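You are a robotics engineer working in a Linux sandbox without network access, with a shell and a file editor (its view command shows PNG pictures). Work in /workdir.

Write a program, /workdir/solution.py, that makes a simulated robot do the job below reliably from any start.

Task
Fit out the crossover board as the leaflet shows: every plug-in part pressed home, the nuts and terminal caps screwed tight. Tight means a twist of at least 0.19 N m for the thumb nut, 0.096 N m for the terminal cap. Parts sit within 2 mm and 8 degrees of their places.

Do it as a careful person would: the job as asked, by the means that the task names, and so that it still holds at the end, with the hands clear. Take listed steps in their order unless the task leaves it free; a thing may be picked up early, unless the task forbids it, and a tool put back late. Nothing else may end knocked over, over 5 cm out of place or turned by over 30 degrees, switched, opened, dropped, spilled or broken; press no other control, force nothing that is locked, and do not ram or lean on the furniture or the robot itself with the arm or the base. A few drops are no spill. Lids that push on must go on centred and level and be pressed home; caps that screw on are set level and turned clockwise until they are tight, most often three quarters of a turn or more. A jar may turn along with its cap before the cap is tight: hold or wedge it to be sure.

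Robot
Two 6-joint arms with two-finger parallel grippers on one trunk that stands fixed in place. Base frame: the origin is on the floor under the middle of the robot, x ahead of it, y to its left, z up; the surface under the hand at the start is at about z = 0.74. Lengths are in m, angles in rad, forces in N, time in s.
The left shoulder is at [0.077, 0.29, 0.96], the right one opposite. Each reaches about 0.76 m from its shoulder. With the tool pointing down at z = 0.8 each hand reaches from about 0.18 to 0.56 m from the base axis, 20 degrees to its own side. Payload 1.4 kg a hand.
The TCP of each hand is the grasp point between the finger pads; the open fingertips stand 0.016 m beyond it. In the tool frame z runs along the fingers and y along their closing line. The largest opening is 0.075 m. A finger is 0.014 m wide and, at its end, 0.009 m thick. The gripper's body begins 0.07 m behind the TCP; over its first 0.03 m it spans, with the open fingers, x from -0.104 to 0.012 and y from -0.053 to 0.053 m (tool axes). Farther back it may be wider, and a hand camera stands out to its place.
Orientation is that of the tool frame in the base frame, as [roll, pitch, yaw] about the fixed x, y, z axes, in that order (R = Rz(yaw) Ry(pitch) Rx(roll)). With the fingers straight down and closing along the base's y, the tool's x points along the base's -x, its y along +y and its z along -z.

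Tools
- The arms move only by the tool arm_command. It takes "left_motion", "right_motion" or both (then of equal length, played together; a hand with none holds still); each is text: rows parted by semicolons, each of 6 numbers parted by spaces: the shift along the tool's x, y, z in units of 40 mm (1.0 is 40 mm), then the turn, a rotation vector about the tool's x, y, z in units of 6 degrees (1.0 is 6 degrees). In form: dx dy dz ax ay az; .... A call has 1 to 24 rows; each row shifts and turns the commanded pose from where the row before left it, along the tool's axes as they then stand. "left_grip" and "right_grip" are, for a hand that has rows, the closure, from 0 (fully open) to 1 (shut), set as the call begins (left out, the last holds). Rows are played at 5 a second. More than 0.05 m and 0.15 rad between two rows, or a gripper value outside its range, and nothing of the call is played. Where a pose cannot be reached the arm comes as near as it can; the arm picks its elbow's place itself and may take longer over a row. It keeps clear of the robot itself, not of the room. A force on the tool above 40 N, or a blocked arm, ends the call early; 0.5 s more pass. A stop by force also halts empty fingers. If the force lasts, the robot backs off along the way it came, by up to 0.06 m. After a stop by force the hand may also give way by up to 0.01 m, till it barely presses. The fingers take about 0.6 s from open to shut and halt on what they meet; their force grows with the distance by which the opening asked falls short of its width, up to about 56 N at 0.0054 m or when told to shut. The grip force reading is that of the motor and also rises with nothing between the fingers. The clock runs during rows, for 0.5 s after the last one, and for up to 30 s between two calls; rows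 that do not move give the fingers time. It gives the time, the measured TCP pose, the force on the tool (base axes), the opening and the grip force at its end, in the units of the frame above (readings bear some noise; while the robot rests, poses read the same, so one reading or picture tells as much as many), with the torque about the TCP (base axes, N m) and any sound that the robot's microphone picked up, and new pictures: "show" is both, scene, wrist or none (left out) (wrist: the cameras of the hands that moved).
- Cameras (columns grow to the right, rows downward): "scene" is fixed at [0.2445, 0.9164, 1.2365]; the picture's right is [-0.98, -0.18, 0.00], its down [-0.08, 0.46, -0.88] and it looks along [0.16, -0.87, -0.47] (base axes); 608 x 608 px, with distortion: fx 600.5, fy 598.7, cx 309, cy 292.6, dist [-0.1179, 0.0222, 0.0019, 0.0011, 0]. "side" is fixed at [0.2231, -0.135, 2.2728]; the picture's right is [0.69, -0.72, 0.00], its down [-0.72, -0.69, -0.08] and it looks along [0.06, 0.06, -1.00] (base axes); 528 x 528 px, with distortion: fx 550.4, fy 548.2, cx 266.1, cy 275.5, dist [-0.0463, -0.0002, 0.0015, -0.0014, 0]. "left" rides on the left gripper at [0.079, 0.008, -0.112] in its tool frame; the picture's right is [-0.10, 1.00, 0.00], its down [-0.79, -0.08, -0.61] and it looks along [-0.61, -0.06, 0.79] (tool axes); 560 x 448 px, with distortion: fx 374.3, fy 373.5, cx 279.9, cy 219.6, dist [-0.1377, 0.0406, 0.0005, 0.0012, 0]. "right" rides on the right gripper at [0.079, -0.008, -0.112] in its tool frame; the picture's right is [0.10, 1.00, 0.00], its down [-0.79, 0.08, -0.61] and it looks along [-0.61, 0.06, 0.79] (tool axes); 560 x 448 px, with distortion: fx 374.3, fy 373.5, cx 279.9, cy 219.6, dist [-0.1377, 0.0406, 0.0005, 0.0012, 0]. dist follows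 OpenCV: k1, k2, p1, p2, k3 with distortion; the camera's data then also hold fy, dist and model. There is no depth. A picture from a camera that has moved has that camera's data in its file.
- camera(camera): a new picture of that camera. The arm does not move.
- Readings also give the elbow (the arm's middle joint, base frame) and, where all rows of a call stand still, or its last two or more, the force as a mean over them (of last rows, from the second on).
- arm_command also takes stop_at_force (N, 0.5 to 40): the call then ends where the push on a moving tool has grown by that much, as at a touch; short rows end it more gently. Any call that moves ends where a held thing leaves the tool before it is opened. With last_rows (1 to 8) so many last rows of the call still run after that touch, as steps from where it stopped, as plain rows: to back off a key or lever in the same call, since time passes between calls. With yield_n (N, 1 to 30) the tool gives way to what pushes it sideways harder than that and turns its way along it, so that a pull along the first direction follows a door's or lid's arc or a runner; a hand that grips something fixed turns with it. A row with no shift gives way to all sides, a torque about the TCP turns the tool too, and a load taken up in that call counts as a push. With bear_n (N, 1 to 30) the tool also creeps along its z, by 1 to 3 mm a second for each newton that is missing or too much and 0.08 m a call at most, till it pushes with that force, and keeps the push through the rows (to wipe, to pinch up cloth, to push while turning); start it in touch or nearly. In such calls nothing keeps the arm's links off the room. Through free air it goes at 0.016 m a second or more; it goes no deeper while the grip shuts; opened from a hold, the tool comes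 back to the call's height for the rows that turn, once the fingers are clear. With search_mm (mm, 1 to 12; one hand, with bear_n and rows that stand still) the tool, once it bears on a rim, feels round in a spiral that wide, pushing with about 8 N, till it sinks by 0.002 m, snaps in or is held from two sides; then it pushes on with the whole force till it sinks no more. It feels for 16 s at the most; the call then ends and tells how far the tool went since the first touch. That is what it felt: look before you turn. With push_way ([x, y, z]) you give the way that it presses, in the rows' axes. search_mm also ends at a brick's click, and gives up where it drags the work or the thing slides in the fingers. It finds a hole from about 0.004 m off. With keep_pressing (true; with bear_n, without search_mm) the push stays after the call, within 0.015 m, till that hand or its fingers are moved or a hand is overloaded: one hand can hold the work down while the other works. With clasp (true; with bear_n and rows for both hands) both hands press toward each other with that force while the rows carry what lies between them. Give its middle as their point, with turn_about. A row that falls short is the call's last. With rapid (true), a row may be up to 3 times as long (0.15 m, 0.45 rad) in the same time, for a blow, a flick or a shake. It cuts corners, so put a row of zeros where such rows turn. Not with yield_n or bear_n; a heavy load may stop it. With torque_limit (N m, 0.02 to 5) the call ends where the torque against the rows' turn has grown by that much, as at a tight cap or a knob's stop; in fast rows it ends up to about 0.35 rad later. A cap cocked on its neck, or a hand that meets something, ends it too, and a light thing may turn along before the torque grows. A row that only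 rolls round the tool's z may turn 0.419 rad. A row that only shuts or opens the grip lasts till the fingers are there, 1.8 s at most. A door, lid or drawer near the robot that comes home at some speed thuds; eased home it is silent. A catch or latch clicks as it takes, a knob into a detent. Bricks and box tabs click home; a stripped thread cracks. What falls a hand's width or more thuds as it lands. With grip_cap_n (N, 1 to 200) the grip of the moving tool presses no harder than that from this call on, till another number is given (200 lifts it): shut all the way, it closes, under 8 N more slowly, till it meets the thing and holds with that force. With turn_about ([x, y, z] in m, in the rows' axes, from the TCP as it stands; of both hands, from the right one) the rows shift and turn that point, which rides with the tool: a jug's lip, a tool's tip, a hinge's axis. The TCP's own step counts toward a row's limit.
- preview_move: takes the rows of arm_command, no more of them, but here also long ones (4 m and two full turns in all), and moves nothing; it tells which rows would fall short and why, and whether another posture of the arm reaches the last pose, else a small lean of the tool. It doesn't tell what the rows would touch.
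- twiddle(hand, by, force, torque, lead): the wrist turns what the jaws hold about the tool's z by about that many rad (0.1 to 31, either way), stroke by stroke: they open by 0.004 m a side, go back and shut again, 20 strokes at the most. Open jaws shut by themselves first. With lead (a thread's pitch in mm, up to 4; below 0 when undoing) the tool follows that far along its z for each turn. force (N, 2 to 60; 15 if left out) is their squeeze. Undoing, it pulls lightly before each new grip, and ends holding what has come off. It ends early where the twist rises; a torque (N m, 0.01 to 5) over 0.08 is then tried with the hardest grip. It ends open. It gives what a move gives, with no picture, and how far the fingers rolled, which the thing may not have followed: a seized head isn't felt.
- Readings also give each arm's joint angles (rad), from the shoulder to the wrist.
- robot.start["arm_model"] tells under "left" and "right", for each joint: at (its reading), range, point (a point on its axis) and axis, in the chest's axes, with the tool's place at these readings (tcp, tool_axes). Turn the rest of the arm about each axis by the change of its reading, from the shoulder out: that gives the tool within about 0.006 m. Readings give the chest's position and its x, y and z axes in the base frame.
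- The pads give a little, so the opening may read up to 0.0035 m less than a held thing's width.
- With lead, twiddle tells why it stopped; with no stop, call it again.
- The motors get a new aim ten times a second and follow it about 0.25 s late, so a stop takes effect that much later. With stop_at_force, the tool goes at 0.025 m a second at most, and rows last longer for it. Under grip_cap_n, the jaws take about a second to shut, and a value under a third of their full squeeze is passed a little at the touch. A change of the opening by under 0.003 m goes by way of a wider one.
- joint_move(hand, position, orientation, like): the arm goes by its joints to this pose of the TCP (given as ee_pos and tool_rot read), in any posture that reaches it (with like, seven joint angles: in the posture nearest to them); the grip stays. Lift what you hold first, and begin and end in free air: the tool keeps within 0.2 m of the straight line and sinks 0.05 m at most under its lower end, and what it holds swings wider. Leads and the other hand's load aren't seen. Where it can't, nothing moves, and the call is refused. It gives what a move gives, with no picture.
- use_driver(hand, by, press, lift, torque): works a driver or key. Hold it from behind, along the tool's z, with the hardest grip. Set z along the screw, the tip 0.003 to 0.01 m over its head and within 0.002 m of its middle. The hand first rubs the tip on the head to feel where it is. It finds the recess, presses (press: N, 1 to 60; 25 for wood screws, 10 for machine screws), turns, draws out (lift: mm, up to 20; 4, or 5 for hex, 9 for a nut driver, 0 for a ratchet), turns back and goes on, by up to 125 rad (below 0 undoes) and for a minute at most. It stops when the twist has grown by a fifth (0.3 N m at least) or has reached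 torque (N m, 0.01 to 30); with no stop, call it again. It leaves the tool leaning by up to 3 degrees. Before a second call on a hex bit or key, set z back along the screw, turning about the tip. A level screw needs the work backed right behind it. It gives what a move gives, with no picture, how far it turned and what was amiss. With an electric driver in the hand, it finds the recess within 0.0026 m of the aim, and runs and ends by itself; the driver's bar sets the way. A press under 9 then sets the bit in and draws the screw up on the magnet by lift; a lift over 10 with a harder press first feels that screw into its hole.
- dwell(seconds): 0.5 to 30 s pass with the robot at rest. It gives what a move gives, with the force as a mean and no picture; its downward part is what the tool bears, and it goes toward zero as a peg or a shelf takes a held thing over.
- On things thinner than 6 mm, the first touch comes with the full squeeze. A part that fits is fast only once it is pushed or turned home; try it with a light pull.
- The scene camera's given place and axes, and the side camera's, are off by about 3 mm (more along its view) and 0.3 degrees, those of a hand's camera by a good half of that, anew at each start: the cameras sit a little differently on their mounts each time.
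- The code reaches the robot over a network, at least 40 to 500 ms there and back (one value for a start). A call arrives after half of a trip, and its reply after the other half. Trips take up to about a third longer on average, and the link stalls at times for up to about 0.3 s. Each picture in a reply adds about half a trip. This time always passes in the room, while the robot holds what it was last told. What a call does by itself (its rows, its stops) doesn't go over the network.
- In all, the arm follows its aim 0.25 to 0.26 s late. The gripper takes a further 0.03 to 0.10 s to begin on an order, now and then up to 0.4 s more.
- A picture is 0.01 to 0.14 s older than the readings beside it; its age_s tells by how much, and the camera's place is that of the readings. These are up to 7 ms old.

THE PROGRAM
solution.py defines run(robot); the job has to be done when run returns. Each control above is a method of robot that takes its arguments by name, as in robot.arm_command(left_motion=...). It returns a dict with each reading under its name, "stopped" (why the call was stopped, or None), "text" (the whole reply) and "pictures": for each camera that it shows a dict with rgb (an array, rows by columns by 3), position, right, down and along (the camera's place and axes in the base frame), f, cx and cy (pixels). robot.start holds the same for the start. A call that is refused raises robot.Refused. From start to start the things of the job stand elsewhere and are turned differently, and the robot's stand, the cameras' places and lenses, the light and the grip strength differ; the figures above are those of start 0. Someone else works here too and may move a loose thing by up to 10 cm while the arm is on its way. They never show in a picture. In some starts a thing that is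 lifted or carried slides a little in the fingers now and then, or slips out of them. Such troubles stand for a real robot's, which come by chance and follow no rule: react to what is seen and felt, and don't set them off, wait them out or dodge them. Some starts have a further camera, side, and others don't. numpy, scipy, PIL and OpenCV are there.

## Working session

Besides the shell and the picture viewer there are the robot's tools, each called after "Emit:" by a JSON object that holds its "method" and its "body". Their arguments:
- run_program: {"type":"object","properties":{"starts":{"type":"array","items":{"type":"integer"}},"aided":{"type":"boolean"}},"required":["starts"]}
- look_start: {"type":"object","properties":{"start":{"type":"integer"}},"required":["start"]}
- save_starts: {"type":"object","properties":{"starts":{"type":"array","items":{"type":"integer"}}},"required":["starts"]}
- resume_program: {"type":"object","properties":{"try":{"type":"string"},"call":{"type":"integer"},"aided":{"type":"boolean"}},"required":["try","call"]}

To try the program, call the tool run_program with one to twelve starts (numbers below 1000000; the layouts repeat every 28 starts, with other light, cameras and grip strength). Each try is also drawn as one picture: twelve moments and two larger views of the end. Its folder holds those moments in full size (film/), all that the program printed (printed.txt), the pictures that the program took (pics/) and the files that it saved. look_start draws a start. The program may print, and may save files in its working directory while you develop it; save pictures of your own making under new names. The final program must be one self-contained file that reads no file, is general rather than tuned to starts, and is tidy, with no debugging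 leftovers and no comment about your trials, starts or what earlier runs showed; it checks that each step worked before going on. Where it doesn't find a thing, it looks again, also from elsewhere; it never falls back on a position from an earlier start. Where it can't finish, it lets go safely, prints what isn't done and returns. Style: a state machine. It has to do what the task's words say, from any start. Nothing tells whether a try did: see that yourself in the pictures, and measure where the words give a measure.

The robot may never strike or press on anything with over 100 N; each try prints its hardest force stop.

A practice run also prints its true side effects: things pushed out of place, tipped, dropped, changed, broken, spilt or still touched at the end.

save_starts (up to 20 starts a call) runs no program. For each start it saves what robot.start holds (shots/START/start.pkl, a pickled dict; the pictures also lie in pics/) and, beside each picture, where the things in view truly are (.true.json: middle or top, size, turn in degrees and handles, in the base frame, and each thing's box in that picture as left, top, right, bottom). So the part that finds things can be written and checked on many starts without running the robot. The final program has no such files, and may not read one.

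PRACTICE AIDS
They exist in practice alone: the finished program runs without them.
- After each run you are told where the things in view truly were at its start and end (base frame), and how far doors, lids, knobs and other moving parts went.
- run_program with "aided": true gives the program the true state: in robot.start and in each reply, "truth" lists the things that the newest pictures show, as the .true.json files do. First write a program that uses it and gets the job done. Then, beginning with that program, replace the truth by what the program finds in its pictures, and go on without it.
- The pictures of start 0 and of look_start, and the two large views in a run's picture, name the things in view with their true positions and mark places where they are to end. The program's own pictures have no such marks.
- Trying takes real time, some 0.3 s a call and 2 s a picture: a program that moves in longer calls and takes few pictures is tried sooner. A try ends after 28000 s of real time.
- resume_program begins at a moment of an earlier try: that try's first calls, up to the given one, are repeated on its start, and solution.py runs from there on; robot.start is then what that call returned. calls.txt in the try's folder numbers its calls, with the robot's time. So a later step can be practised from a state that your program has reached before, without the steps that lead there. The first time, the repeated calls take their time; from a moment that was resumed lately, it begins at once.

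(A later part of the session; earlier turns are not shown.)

```bash
cd /workdir; sed -n 560,1110p solution.py
```

```text
    pairs, weights = [], []
    for y, z, half_y, half_z, weight in LEAFLET_PANELS:
        for a, b in ((1, 0), (-1, 0), (0.5, 1), (-0.5, -1), (0.5, -1)):
            edge, out = np.array([0, y + a * half_y, z + b * half_z]), np.array([0, int(a), b])
            if abs(edge[1]) < 195:
                pairs.append([edge - 14 * out, edge + 9 * out])
                weights.append(weight)
    return np.array(pairs), np.array(weights)


def search_leaflet(views, low, high):
    """The pose of the leaflet, which stands on the table between the corners low and high."""
    pairs, weights = leaflet_probes()
    blurred = [cv2.GaussianBlur(view.light[..., 2], (0, 0), 4 * view.scale(np.array([250, 0, 100]))) for view in views]
    low, high = np.array([*low, -28 * DEG]), np.array([*high, 28 * DEG])
    for step in np.outer([12, 4], [1, 1, 0.33 * DEG]):
        places = np.stack(np.meshgrid(*map(np.arange, low, high, step)), -1).reshape(-1, 3)
        poses = shift(places * [1, 1, 0] + TABLE * EZ) @ turn(2, places[:, 2]) @ turn(1, LEAFLET_SLANT)
        points, scores = apply(poses, pairs.reshape(-1, 3)).astype(np.float32), 0
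        for view, image in zip(views, blurred):
            uv = view.project(points).reshape(len(poses), -1, 2, 2)
            values = sample(image, uv)
            scores += (np.clip(values[..., 1] - values[..., 0], -0.3, 0.25) - 0.04) * view.sees(uv).all(-1) @ weights
        low, high = (places[np.argmax(scores)] + sign * 1.4 * step for sign in (-1, 1))
    return poses[np.argmax(scores)]


# -------------------------------------------------------------- calibration

SIDES = ('left', 'right')
ARM_BASE = {'left': shift([60, 300, 960]), 'right': shift([60, -300, 960])}
MOUNT = {side: frame([-0.0975 * sign, 0.9952, 0], [-0.6094, -0.0597 * sign, 0.7906], [79, 8 * sign, -112])
         for side, sign in zip(SIDES, (1, -1))}
PIVOT = shift([0, 0, 150])
SEAT_SPREAD = np.array([1.2, 1.2, 2.0, 0.2 * DEG, 0.2 * DEG, 0.2 * DEG])


def read_pose(reply, side):
    pose = shift(1000 * np.asarray(reply[side + '_ee_pos'], float))
    pose[:3, :3] = Rotation.from_euler('xyz', reply[side + '_tool_rot']).as_matrix()
    return pose


class Calibration:
    """What the joints' readings mean in the board frame, fitted to the hand cameras' views of the board.

    The unknowns are the board's place and turn, and for each arm the error of its base, the joints' zeros,
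    their sag under the arm's weight, their backlash, and the seat of its camera. The robot has been trued up in
    the middle of its reach, so that there the joints' errors turn the tool but hardly shift it."""

    MIDDLE = inverse(downward([400, 0, -70]))
    ARM_USUAL = DEG * np.concatenate([[0, 0, 0, 0, -0.7, 0], np.zeros(6), [0, 0.07, 0.08, 0.65, 0.8, 0], [-0.12] + [-0.03] * 5,
                                      np.zeros(6)])
    ARM_SPREAD = np.concatenate([[1.5] * 3, DEG * np.array([0.3, 0.5, 0.3]), DEG * np.array([0.8, 0.8, 0.8, 4, 4, 4]),
                                 DEG * np.array([0.01, 0.07, 0.1, 0.25, 0.3, 0.01]), [0.04 * DEG] * 6, SEAT_SPREAD])
    USUAL = np.concatenate([[425, 0, 756, 0], ARM_USUAL, ARM_USUAL])
    SPREAD = np.concatenate([[70, 70, 4, 4 * DEG], ARM_SPREAD, ARM_SPREAD])
    MISFIT = np.diag(np.array([0.3] * 3 + [0.08 * DEG] * 3) ** 2)

    def __init__(self):
        self.sightings = {side: [] for side in SIDES}
        self.seats = {}
        self.state = np.zeros(len(self.USUAL))
        self.covariance = np.eye(len(self.USUAL))
        self.arms = self.unpack(self.state)

    def unpack(self, state):
        values = self.USUAL + state * self.SPREAD
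        to_board = inv(shift(values[..., :3]) @ turn(2, values[..., 3]))
        arms = {'base': to_board}
        for side, v in zip(SIDES, (values[..., 4:34], values[..., 34:])):
            arm = dict(foot=to_board @ ARM_BASE[side], zero=v[..., 6:12], sag=v[..., 12:18], lash=v[..., 18:24],
                       mount=MOUNT[side] @ twist(v[..., 24:]))
            base = twist(v[..., :6])
            drift = base @ forward(self.corrected(arm, self.MIDDLE)) - forward(self.MIDDLE)
            arms[side] = arm | dict(origin=arm['foot'] @ shift(v[..., :3] - drift[..., :3, 3]) @ base)
        return arms

    @staticmethod
    def corrected(arm, joints, sense=0.0):
        return joints + arm['zero'] + arm['sag'] * weight_torques(joints) + arm['lash'] * sense

    def tool(self, side, joints, sense=0.0, arms=None):
        arm = (arms or self.arms)[side]
        return arm['origin'] @ forward(self.corrected(arm, joints, sense))

    def camera(self, side, joints, sense=0.0, arms=None):
        return self.tool(side, joints, sense, arms) @ (arms or self.arms)[side]['mount']

    def joints(self, side, pose):
        """Readings at which the tool truly has this pose."""
        arm = self.arms[side]
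        true = inverse(inv(arm['origin']) @ pose) - arm['zero']
        return true - arm['sag'] * weight_torques(true - arm['sag'] * weight_torques(true))

    def variants(self):
        """The present fit, and one copy of it for a small step in each unknown."""
        steps = np.vstack([np.zeros(len(self.state)), 1e-3 * np.eye(len(self.state))])
        return self.unpack((self.state + steps)[:, None])

    def doubt(self, side, joints):
        """How far (mm) a point ahead of the camera may lie from where it is expected."""
        poses = self.camera(side, joints, 0.0, self.variants())[:, 0] @ shift([0, 0, 220])
        J = (poses[1:, :3, 3] - poses[0, :3, 3]).T / 1e-3
        return np.sqrt(np.linalg.eigvalsh(J @ self.covariance @ J.T)[-1] + 0.25)

    def add(self, side, joints, sense, pose, information):
        covariance = np.linalg.inv(information + 1e-3 * np.eye(6)) + self.MISFIT
        self.sightings[side].append((joints, sense, inv(pose @ PIVOT), np.linalg.cholesky(np.linalg.inv(covariance)).T))

    def misfits(self, side, arms):
        joints, sense, seen, whiten = (np.array(column) for column in zip(*self.sightings[side]))
        return np.einsum('nij,...nj->...ni', whiten, untwist(seen @ self.camera(side, joints, sense, arms) @ PIVOT))

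    def fit(self, rounds=2):
        for _ in range(rounds):
            arms = self.variants()
            matrix, vector = np.eye(len(self.state)), self.state.copy()
            errors = [self.misfits(side, arms) for side in SIDES if self.sightings[side]]
            errors += [untwist(inv(seat) @ arms[side]['mount']) @ whiten.T for side, (seat, whiten) in self.seats.items()]
            for error in errors:
                size = np.mean(error[0] ** 2, -1, keepdims=True)
                error = error / np.sqrt(1 + size / max(4, 4 * np.median(size)))
                J = (error[1:] - error[0]).reshape(len(self.state), -1) / 1e-3
                matrix += J @ J.T
                vector += J @ error[0].ravel()
            self.covariance = np.linalg.inv(matrix)
            self.state = self.state - self.covariance @ vector
        self.arms = self.unpack(self.state)


# ----------------------------------------------------------------- the hand
# Tool frame, with a finger's y counted outwards from its pad. A finger looks like a wedge whose web sweeps back,
# and needs the room of a stack of blocks.

OPEN = 75.0
FINGER_Z = np.array([-68, -52, -40, -20, -12, 0, 8, 14, 16.0])
FINGER_BACK = np.array([-100, -90, -59, -38, -30.5, -19.5, -12, -7, -6])
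FINGER_INNER = np.array([4.5, 4.5, 3.6, 1.7, 1.2, 0.45, 0.1, 0.4, 0.9])
FINGER_OUTER = np.array([25, 24.8, 19.9, 11.5, 8.2, 5.5, 4.6, 3, 1.7])
FINGER_FRONT, FINGER_TIP = 6.0, 16.0
HAND_BODY = [block((-104, 9), (-45, 45), (-98, -61)), block((-76, -12), (-32, 32), (-200, -98), True)]
HAND_CAMERA = block((0, 104), (-24, 24), (-142, -100))
FINGER_BLOCKS = [block((-7, 7), (0, 9), (-14, 16)), block((-29.5, 7), (0.3, 9), (-14, 3.5)), block((-7, 7), (0, 12), (-14, -11.3)),
                 block((-54, 7), (1.3, 18), (-34, -14)), block((-97, 7), (3, 25), (-62, -34)),
                 Solid(shift([-8.6, 2.5, 6.2]) @ turn(1, 42 * DEG), [3.8, 2.5, 7.5])]
FINGER_POINTS = np.array([(x, y, z) for xs, ys, z in [
    ((-7, 0, 7), (0, 9), 16), ((-7, 7), (0, 9), 10), ((-11.5,), (0, 4.5), 8.5), ((7, -14, -22, -29.5), (0.3, 9), 3.5),
    ((7, -29.5), (0.3, 9), -4), ((7, -7), (12,), -11.3), ((7, -5, -17, -29), (18,), -14), ((7,), (0,), -14),
    ((-41, -54), (1.3, 9.5, 18), -14), ((7, -54), (1.3, 18), -24), ((7, -20, -47), (25,), -34),
    ((-68, -82, -97), (3, 14, 25), -34), ((7, -97), (3, 25), -50)]
    for x in xs for y in ys], float)
BODY_BALLS = np.array([(x, y, -80, 21) for x in (-88, -60, -32, -6) for y in (-32, 0, 32)]
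                      + [(-44, 0, -122, 34), (25, 0, -122, 12), (52, 0, -122, 14), (79, 0, -124, 23)], float)


def hand_balls(opening):
    """The hand as balls: rows of x, y, z and radius."""
    finger = np.c_[FINGER_POINTS + [0, opening / 2, 0], np.zeros(len(FINGER_POINTS))]
    return np.vstack([finger, finger * [1, -1, 1, 1], BODY_BALLS])


def wedge_distance(points, opening):
    x, z, out = points[..., 0], points[..., 2], np.abs(points[..., 1]) - opening / 2
    return np.max([x - FINGER_FRONT, 0.7 * (np.interp(z, FINGER_Z, FINGER_BACK) - x), z - FINGER_TIP, FINGER_Z[0] - z,
                   -out, 0.93 * (out - np.interp(z, FINGER_Z, FINGER_OUTER))], 0)


def hand_distance(points, opening):
    folded = np.stack([points[..., 0], np.abs(points[..., 1]) - opening / 2, points[..., 2]], -1)
    return np.min([solid.distance(folded) for solid in FINGER_BLOCKS]
                  + [solid.distance(points) for solid in HAND_BODY + [HAND_CAMERA]], 0)


class Hand:
    """A hand at some pose, as a thing that hides others."""

    def __init__(self, pose, opening):
        self.pose, self.opening = pose, opening

    def hides(self, eye, points, margin=0.0):
        back = inv(self.pose)
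        eye, points = apply(back, eye), apply(back, points)
        steps = np.cumsum(np.geomspace(1, 6, 45))
        along = np.minimum(steps, norm(eye - points)[..., None] - 30)
        way = points[..., None, :] + unit(eye - points)[..., None, :] * along[..., None]
        hidden = np.any(wedge_distance(way, self.opening + 2) < margin + 0.6, -1)
        return hidden | np.any([solid.hides(eye, points, margin) for solid in HAND_BODY], 0)


def hand_mask(view, mount, opening):
    """Which pixels of a hand's camera look past that hand."""
    rings = [[(x, opening / 2 + y, z) for x in (FINGER_FRONT, back) for y in (0, outer)]
             for z, back, outer in zip(FINGER_Z, FINGER_BACK, FINGER_OUTER)]
    pieces = [np.array(a + b) * [1, sign, 1] for a, b in zip(rings, rings[1:]) for sign in (1, -1)]
    pieces += [np.array([(x, y + step, z) for x in (7, -60) for step in (0, 15) for z in (-62, -95)], float)
               for y in range(-45, 45, 15)]
    covered = np.zeros(view.rgb.shape[:2], np.uint8)
    for piece in pieces:
        uv = view.pixels(apply(inv(mount), piece))
        cv2.fillConvexPoly(covered, cv2.convexHull(uv[uv[:, 0] > -900].round().astype(np.int32)), 1)
    return 1 - cv2.dilate(covered, cv2.getStructuringElement(cv2.MORPH_ELLIPSE, (9, 9)))


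def hand_outline(side, opening):
    """Strokes along the open hand's outline, as its own camera sees it."""
    strokes = []
    for sign in (1, -1):
        outer = np.c_[np.full(len(FINGER_Z), FINGER_FRONT), sign * (opening / 2 + FINGER_OUTER), FINGER_Z]
        inner = np.c_[FINGER_BACK, sign * (opening / 2 + FINGER_INNER), FINGER_Z]
        strokes += [stroke(line[k], line[k + 1], 8)[1:-1] for line, first in ((outer, 1), (inner, 3))
                    for k in range(first, 7)]
        strokes.append(stroke(*[[FINGER_FRONT, sign * (opening / 2 + y), 15.9] for y in (0.9, 1.7)]))
    mirror = [1, 1 if side == 'left' else -1, 1]
    ledges = [((6, 8, -63.05), (6, 14, -63.05)), ((6, 15, -63.05), (6, 21, -63.05)), ((3, -4, -72.1), (3, -16, -72.1))]
    return np.array(strokes + [stroke(a, b) * mirror for a, b in ledges])


# ------------------------------------------------- fitting things to pictures

def match_edges(view, strokes, seen, radius):
    """For each stroke in sight: its index, a point on it, its normal, and the place and strength of the nearest edge."""
    index = np.flatnonzero(seen.sum(1) >= 3)
    uv = view.project(strokes[index])
    across = normals(uv)
    offsets = np.arange(-radius - 1.5, radius + 1.6, 0.5)
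    p = profiles(view.light, uv, across, seen[index], offsets)
    offset, height = peaks(np.sqrt(norm(p[:, 4:] - p[:, :-4])), offsets[2:-2], 1 / (1 + 0.6 * (offsets[2:-2] / radius) ** 2))
    rows = np.arange(len(index))
    middle = np.round((seen[index] * np.arange(seen.shape[1])).sum(1) / seen[index].sum(1)).astype(int)
    return index, middle, across[rows, middle], (uv[rows, middle] * across[rows, middle]).sum(-1) + offset, height ** 2


def fit_edges(views, outline, first, spread, radii, growth=0.0, start=np.zeros(6)):
    """Move a thing from the pose first until its outline lies on the views' edges.

    outline(view, pose) gives strokes in the thing's frame and which of their points are in sight; the rows of
    spread are the twists by which first may be off, start tells how much of each to begin with, and growth is the
    share by which the size may be off. Returns the pose, the share of the outline that found an edge, and the
    information matrix."""
    def placed(states):
        poses = first @ twist(states[..., :6] @ spread)
        poses[..., :3, :3] *= 1 + growth * states[..., 6:, None]
        return poses

    steps = np.vstack([np.zeros(7), 1e-3 * np.eye(7)])
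    state, support, matrix = np.append(start, 0), 0.0, np.eye(7)
    for radius in radii:
        matches = []
        for view in views:
            strokes, seen = outline(view, first @ twist(state[:6] @ spread))
            if np.any(seen.sum(1) >= 3):
                index, middle, across, target, strength = match_edges(view, apply(placed(state), strokes), seen, radius)
                matches.append((view, strokes[index, middle], across, target, np.clip(strength / 0.05 - 0.3, 0, 1)))
        if not matches:
            return first, 0.0, np.linalg.inv(spread.T @ spread)
        trust = np.concatenate([match[-1] for match in matches])
        for width in np.geomspace(radius / 1.5, max(radius / 5, 0.6), 3):
            poses = placed(state + steps)
            error = np.hstack([(view.project(apply(poses, points)) * across).sum(-1) - target
                               for view, points, across, target, _ in matches])
            J = (error[1:] - error[0]).T / 1e-3
            weight = trust / (1 + (error[0] / width) ** 2) ** 2 / 0.6 ** 2
            matrix = J.T @ (J * weight[:, None]) + np.eye(7)
            change = -np.linalg.solve(matrix, J.T @ (weight * error[0]) + state)
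            state = state + change
        support = np.sum(trust / (1 + ((error[0] + J @ change) / 0.9) ** 2)) / (len(trust) + 2)
    return first @ twist(state[:6] @ spread), support, np.linalg.inv(spread) @ matrix[:6, :6] @ np.linalg.inv(spread).T


def fit_seat(view, side, opening):
< truncated lines 272-287 >
... * EZ for slope in slopes))
                      for arc in arcs([0, 0, z], radius, 12 if radius > 5 else 6)]
    else:
        for axis, b, c in np.array([(EX, EY, EZ), (EY, EZ, EX), (EZ, EX, EY)]):
            for m, n in ((b, c), (b, -c), (-b, c), (-b, -c)):
                for end in (-1, 1):
                    line = stroke(m + n + 0.08 * end * axis, m + n + 0.82 * end * axis) * half
                    edges.append((line, m + 0 * line, n + 0 * line))
    return [np.array(column) for column in zip(*edges)]


def part_outline(kind, eye):
    """Strokes along the edges of a part, and which of their points face the eye; eyes may be stacked."""
    strokes, m, n = body_edges(kind)
    way = unit(eye[..., None, None, :] - strokes)
    a, b = (way * m).sum(-1, keepdims=True), (way * n).sum(-1, keepdims=True)
    facing = np.maximum(a, b)[..., 0] > 0.04
    outward = unit(np.where(a * b < 0, np.abs(b) * m + np.abs(a) * n, m + n))
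    strokes = strokes + kind.bevel * (outward - m - n) * ((m * n).sum(-1, keepdims=True) < 0.5)
    if kind.round and kind.half[2] > 8:
        radius, distance = kind.half[0], np.hypot(eye[..., 0], eye[..., 1])[..., None]
        angle = np.arctan2(eye[..., 1], eye[..., 0])[..., None] + np.arccos(radius / np.maximum(distance, radius)) * [1, 1, -1, -1]
        heights = np.outer([1, -1, 1, -1], np.linspace(0.08, 0.82, 6)) * kind.half[2]
        flanks = np.stack(np.broadcast_arrays(radius * np.cos(angle)[..., None], radius * np.sin(angle)[..., None], heights), -1)
        strokes = np.concatenate([strokes, flanks], -3)
        facing = np.concatenate([facing, np.broadcast_to((distance > 2 * radius)[..., None], flanks.shape[:-1])], -2)
    return strokes, facing


def outline_in_sight(kind, view, pose, solids):
    strokes, seen = part_outline(kind, apply(inv(pose), view.eye))
    points = apply(pose, strokes)
    uv = view.project(points)
    seen = seen & (norm(uv[:, 0] - uv[:, -1]) > 3)[:, None]
    seen[seen] = view.in_sight(points[seen], solids)
    return strokes, seen


def share_in_sight(kind, view, pose, solids):
    strokes, facing = part_outline(kind, apply(inv(pose), view.eye))
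    return view.in_sight(apply(pose, strokes)[facing], solids).mean()


def fit_part(kind, views, first, spread, solids=(), radii=(5, 3, 2), start=np.zeros(6)):
    return fit_edges(views, lambda view, pose: outline_in_sight(kind, view, pose, solids), first, spread, radii, 0.025, start)


def refit(kind, view, pose, spread, solids=()):
    """Fit a part to one view, and its support; the poorer that is, the more often the fit begins anew from farther off."""
    def merit(fit):
        off = np.linalg.solve(spread.T, untwist(inv(pose) @ fit[0]))
        return fit[1] - 0.025 * min(norm(off), 5)

    best = fit_part(kind, [view], pose, spread, solids, (8, 5, 3, 2))
    for k, start in enumerate(np.random.default_rng(0).normal(0, 1, (24, 6))):
        if best[1] > 0.82 - 0.015 * k:
            break
        fit = fit_part(kind, [view], pose, spread, solids, (8, 5, 3, 2)[k % 2:], start * (0.6 + 0.1 * k))
        best = max(best, fit, key=merit)
    return best[:2]


def pin_strokes(kind):
    top = -kind.half[2]
    return np.array([stroke([0, y, top - 1.5], [0, y, top - PIN_LENGTH + 1]) for y in (kind.pitch / 2, -kind.pitch / 2)])


def pin_evidence(kind, views, poses, solids=()):
    """For each pose, how well the views bear out pins where that pose puts them; below zero speaks against it."""
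    offsets = np.arange(-4, 4.1, 0.5)
    total = np.zeros(len(poses))
    for view in views:
        points = apply(poses, pin_strokes(kind).reshape(-1, 3)).reshape(len(poses), 2, -1, 3)
        seen = view.in_sight(points, solids)
        for k, pose in enumerate(poses):
            seen[k] &= ~Solid(pose, kind.half, kind.round).hides(view.eye, points[k], 0.4)
        points, seen = points.reshape(-1, 6, 3), seen.reshape(-1, 6)
        uv = view.project(points)
        across = normals(uv) * max(view.scale(points[0, 0]) / 2, 0.8)
        p = profiles(view.light.mean(-1), uv, across, seen, offsets)
        rest = np.abs(p - np.linspace(p[:, :2].mean(1), p[:, -2:].mean(1), len(offsets), axis=1))
        ridge = np.sqrt(np.mean(rest[:, 4:-4] ** 2, 1)) - 0.4 * np.abs(p[:, :2].mean(1) - p[:, -2:].mean(1))
        weight = seen.mean(1) * np.clip(norm(uv[:, 0] - uv[:, -1]) / 6, 0, 1)
        total += (weight * np.clip(ridge / 0.04 - 1, -1, 2)).reshape(-1, 2).sum(1)
    return total


def roll_evidence(view, pose, rolls):
    """For each roll of the can, how well a view from below shows the grey tips of its pins before its blue bottom;
    None if the view shows the lid instead."""
    step, eye = 0.25, apply(inv(pose), view.eye) + CAN.half[2] * EZ
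    grid = square_grid(14, step, -CAN.half[2]).reshape(113, 113, 3)
    face = norm(grid[..., :2]) < 10
    face[face] = view.in_sight(apply(pose, grid[face]))
    red, _, blue = np.moveaxis(sample(view.colours, view.project(apply(pose, grid))), -1, 0)
    blue = np.log((blue + 25) / (red + 25)) * face
    if face.sum() > 1500 and np.median(blue[face]) < 0.2:
        return None
    around = cv2.morphologyEx(blue, cv2.MORPH_CLOSE, cv2.getStructuringElement(cv2.MORPH_ELLIPSE, (25, 25)))
    grey = cv2.GaussianBlur((around - blue) / np.maximum(around, 0.25) * face, (0, 0), 0.6 / step)
    tips = np.outer(np.linspace(0.55, 0.9, 4) * PIN_LENGTH / eye[2], eye[:2])
    moves = square_grid(1.5, step)[:, None, None, :2]
    rows = CAN.pitch / 2 * rolls[:, None, :2, 1]
    first, second = (sample(grey, 56 + (tips + moves + side * rows) / step).mean(-1) for side in (1, -1))
    return (np.sqrt(first * second) - 0.02 * norm(moves[..., 0, :]) ** 2).max(0)


def edge_maps(view, middle, zoom, size):
    """How strong an edge of each of eight directions is near each pixel of a scaled square of the picture."""
    span = int(size / zoom) + 1
    patch = cv2.resize(cv2.getRectSubPix(view.rgb, (span, span), tuple(middle)), (size, size), interpolation=cv2.INTER_AREA)
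    light = cv2.GaussianBlur(np.log(patch.astype(np.float32) + 25), (0, 0), 0.8)
    gx, gy = (cv2.Sobel(light, cv2.CV_32F, *order, scale=0.25) for order in ((1, 0), (0, 1)))
    strength = [norm(gx * np.float32(np.cos(a)) + gy * np.float32(np.sin(a))) for a in np.arange(8) * np.pi / 8]
    maps = [np.maximum(strength[k] - 1.5 * strength[k - 4] - 0.012, 0) for k in range(8)]
    return np.array([cv2.GaussianBlur(cv2.dilate(m / (m + 0.05), np.ones((3, 3))), (0, 0), 1.0) for m in maps]), size / span


def outline_scores(kind, views, poses, moves, solids, grain=1.6):
    """How well the part's outline meets edges in the views, for each of the poses shifted by each of the moves.

    The pictures are looked at with grain pixels to the mm at most."""
    centre = poses[:, :3, 3].mean(0)
    total, weights = np.zeros((len(poses), len(moves))), np.full(len(poses), 1e-6)
    for view in views:
        strokes, facing = part_outline(kind, apply(inv(poses), view.eye[None])[:, 0])
        points = apply(poses, strokes[:, :, [1, 4]].reshape(len(poses), -1, 3)).reshape(len(poses), -1, 2, 3)
        uv, middle, scale = view.project(points), view.project(centre), view.scale(centre)
        along = uv[:, :, 1] - uv[:, :, 0]
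        weight = (facing[:, :, [1, 4]] & view.sees(uv)) * np.minimum(norm(along) / scale, 6)[..., None]
        for solid in solids:
            if solid.distance(centre) < 50:
                weight[weight > 0] *= ~solid.hides(view.eye, points[weight > 0], -2.5)
        if not weight.any() or middle[0] < -200:
            continue
        direction = np.round(np.arctan2(along[..., 0], -along[..., 1]) / (np.pi / 8)).astype(int) % 8
        steps, zoom = view.project(centre + moves) - middle, min(grain / scale, 1)
        size = 2 * int(zoom * (1.3 * scale * (norm(kind.half) + 10) + np.abs(steps).max())) + 1
        maps, zoom = edge_maps(view, middle, zoom, size)
        cells, steps = np.round(zoom * (uv - middle)).astype(int) + size // 2, np.round(zoom * steps).astype(int) @ [1, size]
        index = ((direction[..., None] * size + cells[..., 1]) * size + cells[..., 0]).reshape(len(poses), -1)
        weight = weight.reshape(len(poses), -1).astype(np.float32)
        steps, back = np.unique(steps, return_inverse=True)
        for k in range(len(poses)):
            used = weight[k] > 0
            total[k] += (maps.take(index[k, used] + steps[:, None], mode='clip') @ weight[k, used])[back]
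        weights += weight.sum(1)
    return total / (weights + 0.15 * np.median(weights))[:, None]


def leaning_poses(kind, centre):
    """Turns in all directions, as far as the body's outline tells them apart."""
    steps = np.arange(-110 * (kind is CAN), 110)
    axes = turn(2, steps * np.pi * (3 - np.sqrt(5))) @ turn(1, np.arccos((steps + 0.5) / 110))
    rolls = turn(2, np.zeros(1) if kind.round else np.arange(0, 180, 13.9) * DEG)
    return shift(centre) @ (axes[:, None] @ rolls).reshape(-1, 4, 4)


def resting_poses(kind, x, y, level):
    """The ways in which a part can rest on a level surface, as far as its body's outline tells them apart."""
    sides = [turn(1, np.pi / 2)] + [turn(0, np.pi / 2)] * (not kind.round) + [turn(1, -np.pi / 2), turn(1, np.pi)] * (kind is CAN)
    poses = []
    for side in sides + [np.eye(4)]:
        yaws = np.zeros(1) if kind.round and abs(side[2, 2]) > 0.9 else np.arange(0, 180, 7.5) * DEG
        poses += list(shift([x, y, level + np.abs(side[2, :3]) @ kind.half]) @ turn(2, yaws) @ side)
    return np.array(poses)


def spread_along(axes, shifts, turns):
    """A spread in mm and degrees along the columns of axes, which are given in the thing's frame."""
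    return np.kron(np.eye(2), axes[:3, :3].T) * np.concatenate([shifts, np.multiply(turns, DEG)])[:, None]


def best_few(poses, moves, scores, count):
    chosen = np.argsort(-scores.max(1))[:count]
    return shift(moves[scores[chosen].argmax(1)]) @ poses[chosen]


def square_grid(reach, step, heights=(0,)):
    line = np.arange(-round(reach / step), round(reach / step) + 1) * step
    return np.stack(np.meshgrid(line, line, heights), -1).reshape(-1, 3).astype(float)


def turnings(kind):
    """The turns that leave the outline of a part's body much the same."""
    if not kind.round:
        return turn(0, np.arange(0, 360, 90 if kind.size[1] == kind.size[2] else 180) * DEG)
    if kind.pitch:
        return np.concatenate([turn(0, flip) @ turn(2, np.arange(0, 180, 4) * DEG) for flip in (0, np.pi)])
    return np.array([np.eye(4)] + [shift([0, 0, z]) @ turn(0, np.pi) for z in {0, kind.hub}])


def top_evidence(kind, views, poses, solids=()):
    """For each pose, how well the views bear out the pins of a plug-in part, or the shape of a nut or cap."""
    if kind.pitch:
        return pin_evidence(kind, views, poses, solids)
    fits = [fit_part(kind, views, pose, spread_along(np.eye(4), [1.5] * 3, [1] * 3), solids) for pose in poses]
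    counts = [sum(np.sum(outline_in_sight(kind, view, fit[0], solids)[1].sum(1) >= 3) for view in views) for fit in fits]
    return np.maximum([fit[1] - 0.53 for fit in fits], 0) * counts


def lead_of_best(evidence, poses):
    """By how much the best of the poses is ahead of those that have their tops elsewhere, or of no evidence at all."""
    rivals = poses[:, :3, 2] @ poses[np.argmax(evidence), :3, 2] < 0.5
    return min(evidence.max() - evidence[rivals].max(), 2.5 * evidence.max())


# ------------------------------------------------- telling things by their colour

HUES = {'red': (1, 9, 0.4), 'orange': (21.5, 4.5, 0.55), 'brass': (39.5, 4, 0.5), 'yellow': (47, 5, 0.6),
        'green': (139, 20, 0.3), 'blue': (225, 12, 0.42), 'purple': (268, 16, 0.3)}
COLOURS = list(HUES) + ['white', 'grey', 'black']


def ramp(value, low, high):
    return np.clip((value - low) / (high - low), 0, 1)


@lru_cache(5)
def tones(view):
    """Pictures of hue, saturation and value (the table's is one), of neutrality, of detail and of the light around."""
    pixels = view.colours[::5, ::5][view.free[::5, ::5] > 0]
    plain = pixels[(np.ptp(pixels, axis=1) < 0.2 * pixels.max(1)) & (pixels.max(1) > 80) & (pixels.max(1) < 252)]
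    table = np.median(plain, 0) if len(plain) > 300 else np.float32([170] * 3)
    hsv = cv2.cvtColor(cv2.GaussianBlur(view.colours, (0, 0), 0.7) / table, cv2.COLOR_RGB2HSV)
    neutral = ramp(hsv[..., 1] * np.minimum(hsv[..., 2] / 0.4, 1), 0.24, 0.14)
    fine = np.log(hsv[..., 2] + 0.1)
    detail = np.abs(fine - cv2.GaussianBlur(fine, (0, 0), 2)) * cv2.erode(neutral * view.free, np.ones((5, 5)))
    around = np.where((view.free > 0) & (neutral > 0.5), 100 * hsv[..., 2], 95)[::4, ::4].clip(65, 255).astype(np.uint8)
    return hsv, neutral, cv2.GaussianBlur(detail, (0, 0), 2), cv2.medianBlur(around, 25)


def paint(view, points):
    """How much each of the points looks like each of the colours; in the lamp's glare brass and yellow look alike."""
    hsv, neutral, detail, around = tones(view)
    uv = view.project(points)
    hue, strength, value = np.moveaxis(sample(hsv, uv, cv2.INTER_NEAREST), -1, 0)
    relative = 100 * value / np.maximum(sample(around, uv / 4), 1)
    neutral, detail = sample(neutral, uv), sample(detail, uv)
    shares = [ramp(np.abs(wrap(hue - middle, 360)), 1.4 * width, 0.7 * width) * ramp(strength, least - 0.12, least)
              * ramp(value, 0.12, 0.25) for middle, width, least in HUES.values()]
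    shares += [neutral * ramp(relative, 1.05, 1.22), neutral * ramp(detail, 0.008, 0.025) * ramp(value, 0.3, 0.5),
               neutral * ramp(value, 0.65, 0.5) * ramp(relative, 0.8, 0.6)]
    red, _, blue = np.moveaxis(sample(view.colours, uv), -1, 0)
    glare = ramp(red, 225, 245) * np.where(red - 40.0 > blue, (np.abs(hue - 52) < 18) * ramp(blue, 50, 80), 0.4 * (blue > 225))
    for colour, share in (('brass', glare), ('yellow', glare * (hue > 47) * (strength > 0.4))):
        shares[COLOURS.index(colour)] = np.maximum(shares[COLOURS.index(colour)], share)
    return np.stack(shares, -1)


def own_colour(kind, shares):
    """Of the shares of all colours, that which the part has; the colourless coils also show by the orange of their wire."""
    return shares[..., COLOURS.index(kind.colour)] + shares[..., COLOURS.index('orange')] * (kind in (LARGE_COIL, MEDIUM_COIL))


def colour_maps(views, grid, solids):
    """How much of each colour the views show at each point of the grid, and how well they show the point at all."""
    total, weights = np.zeros(grid.shape[:-1] + (len(COLOURS),), np.float32), np.zeros(grid.shape[:-1], np.float32)
    for view in views:
        way = view.eye - grid
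        weight = ramp(way[..., 2] / norm(way), 0.55, 0.8) * ramp(norm(way), 520, 300) * view.sees(view.project(grid))
        for solid in solids:
            near = (weight > 0) & np.all(np.abs(grid - solid.centre)[..., :2] < solid.extent[:2] + 3 * solid.extent[2] + 12, -1)
            weight[near] *= ~solid.hides(view.eye, grid[near], 2.5)
        seen = weight > 0
```

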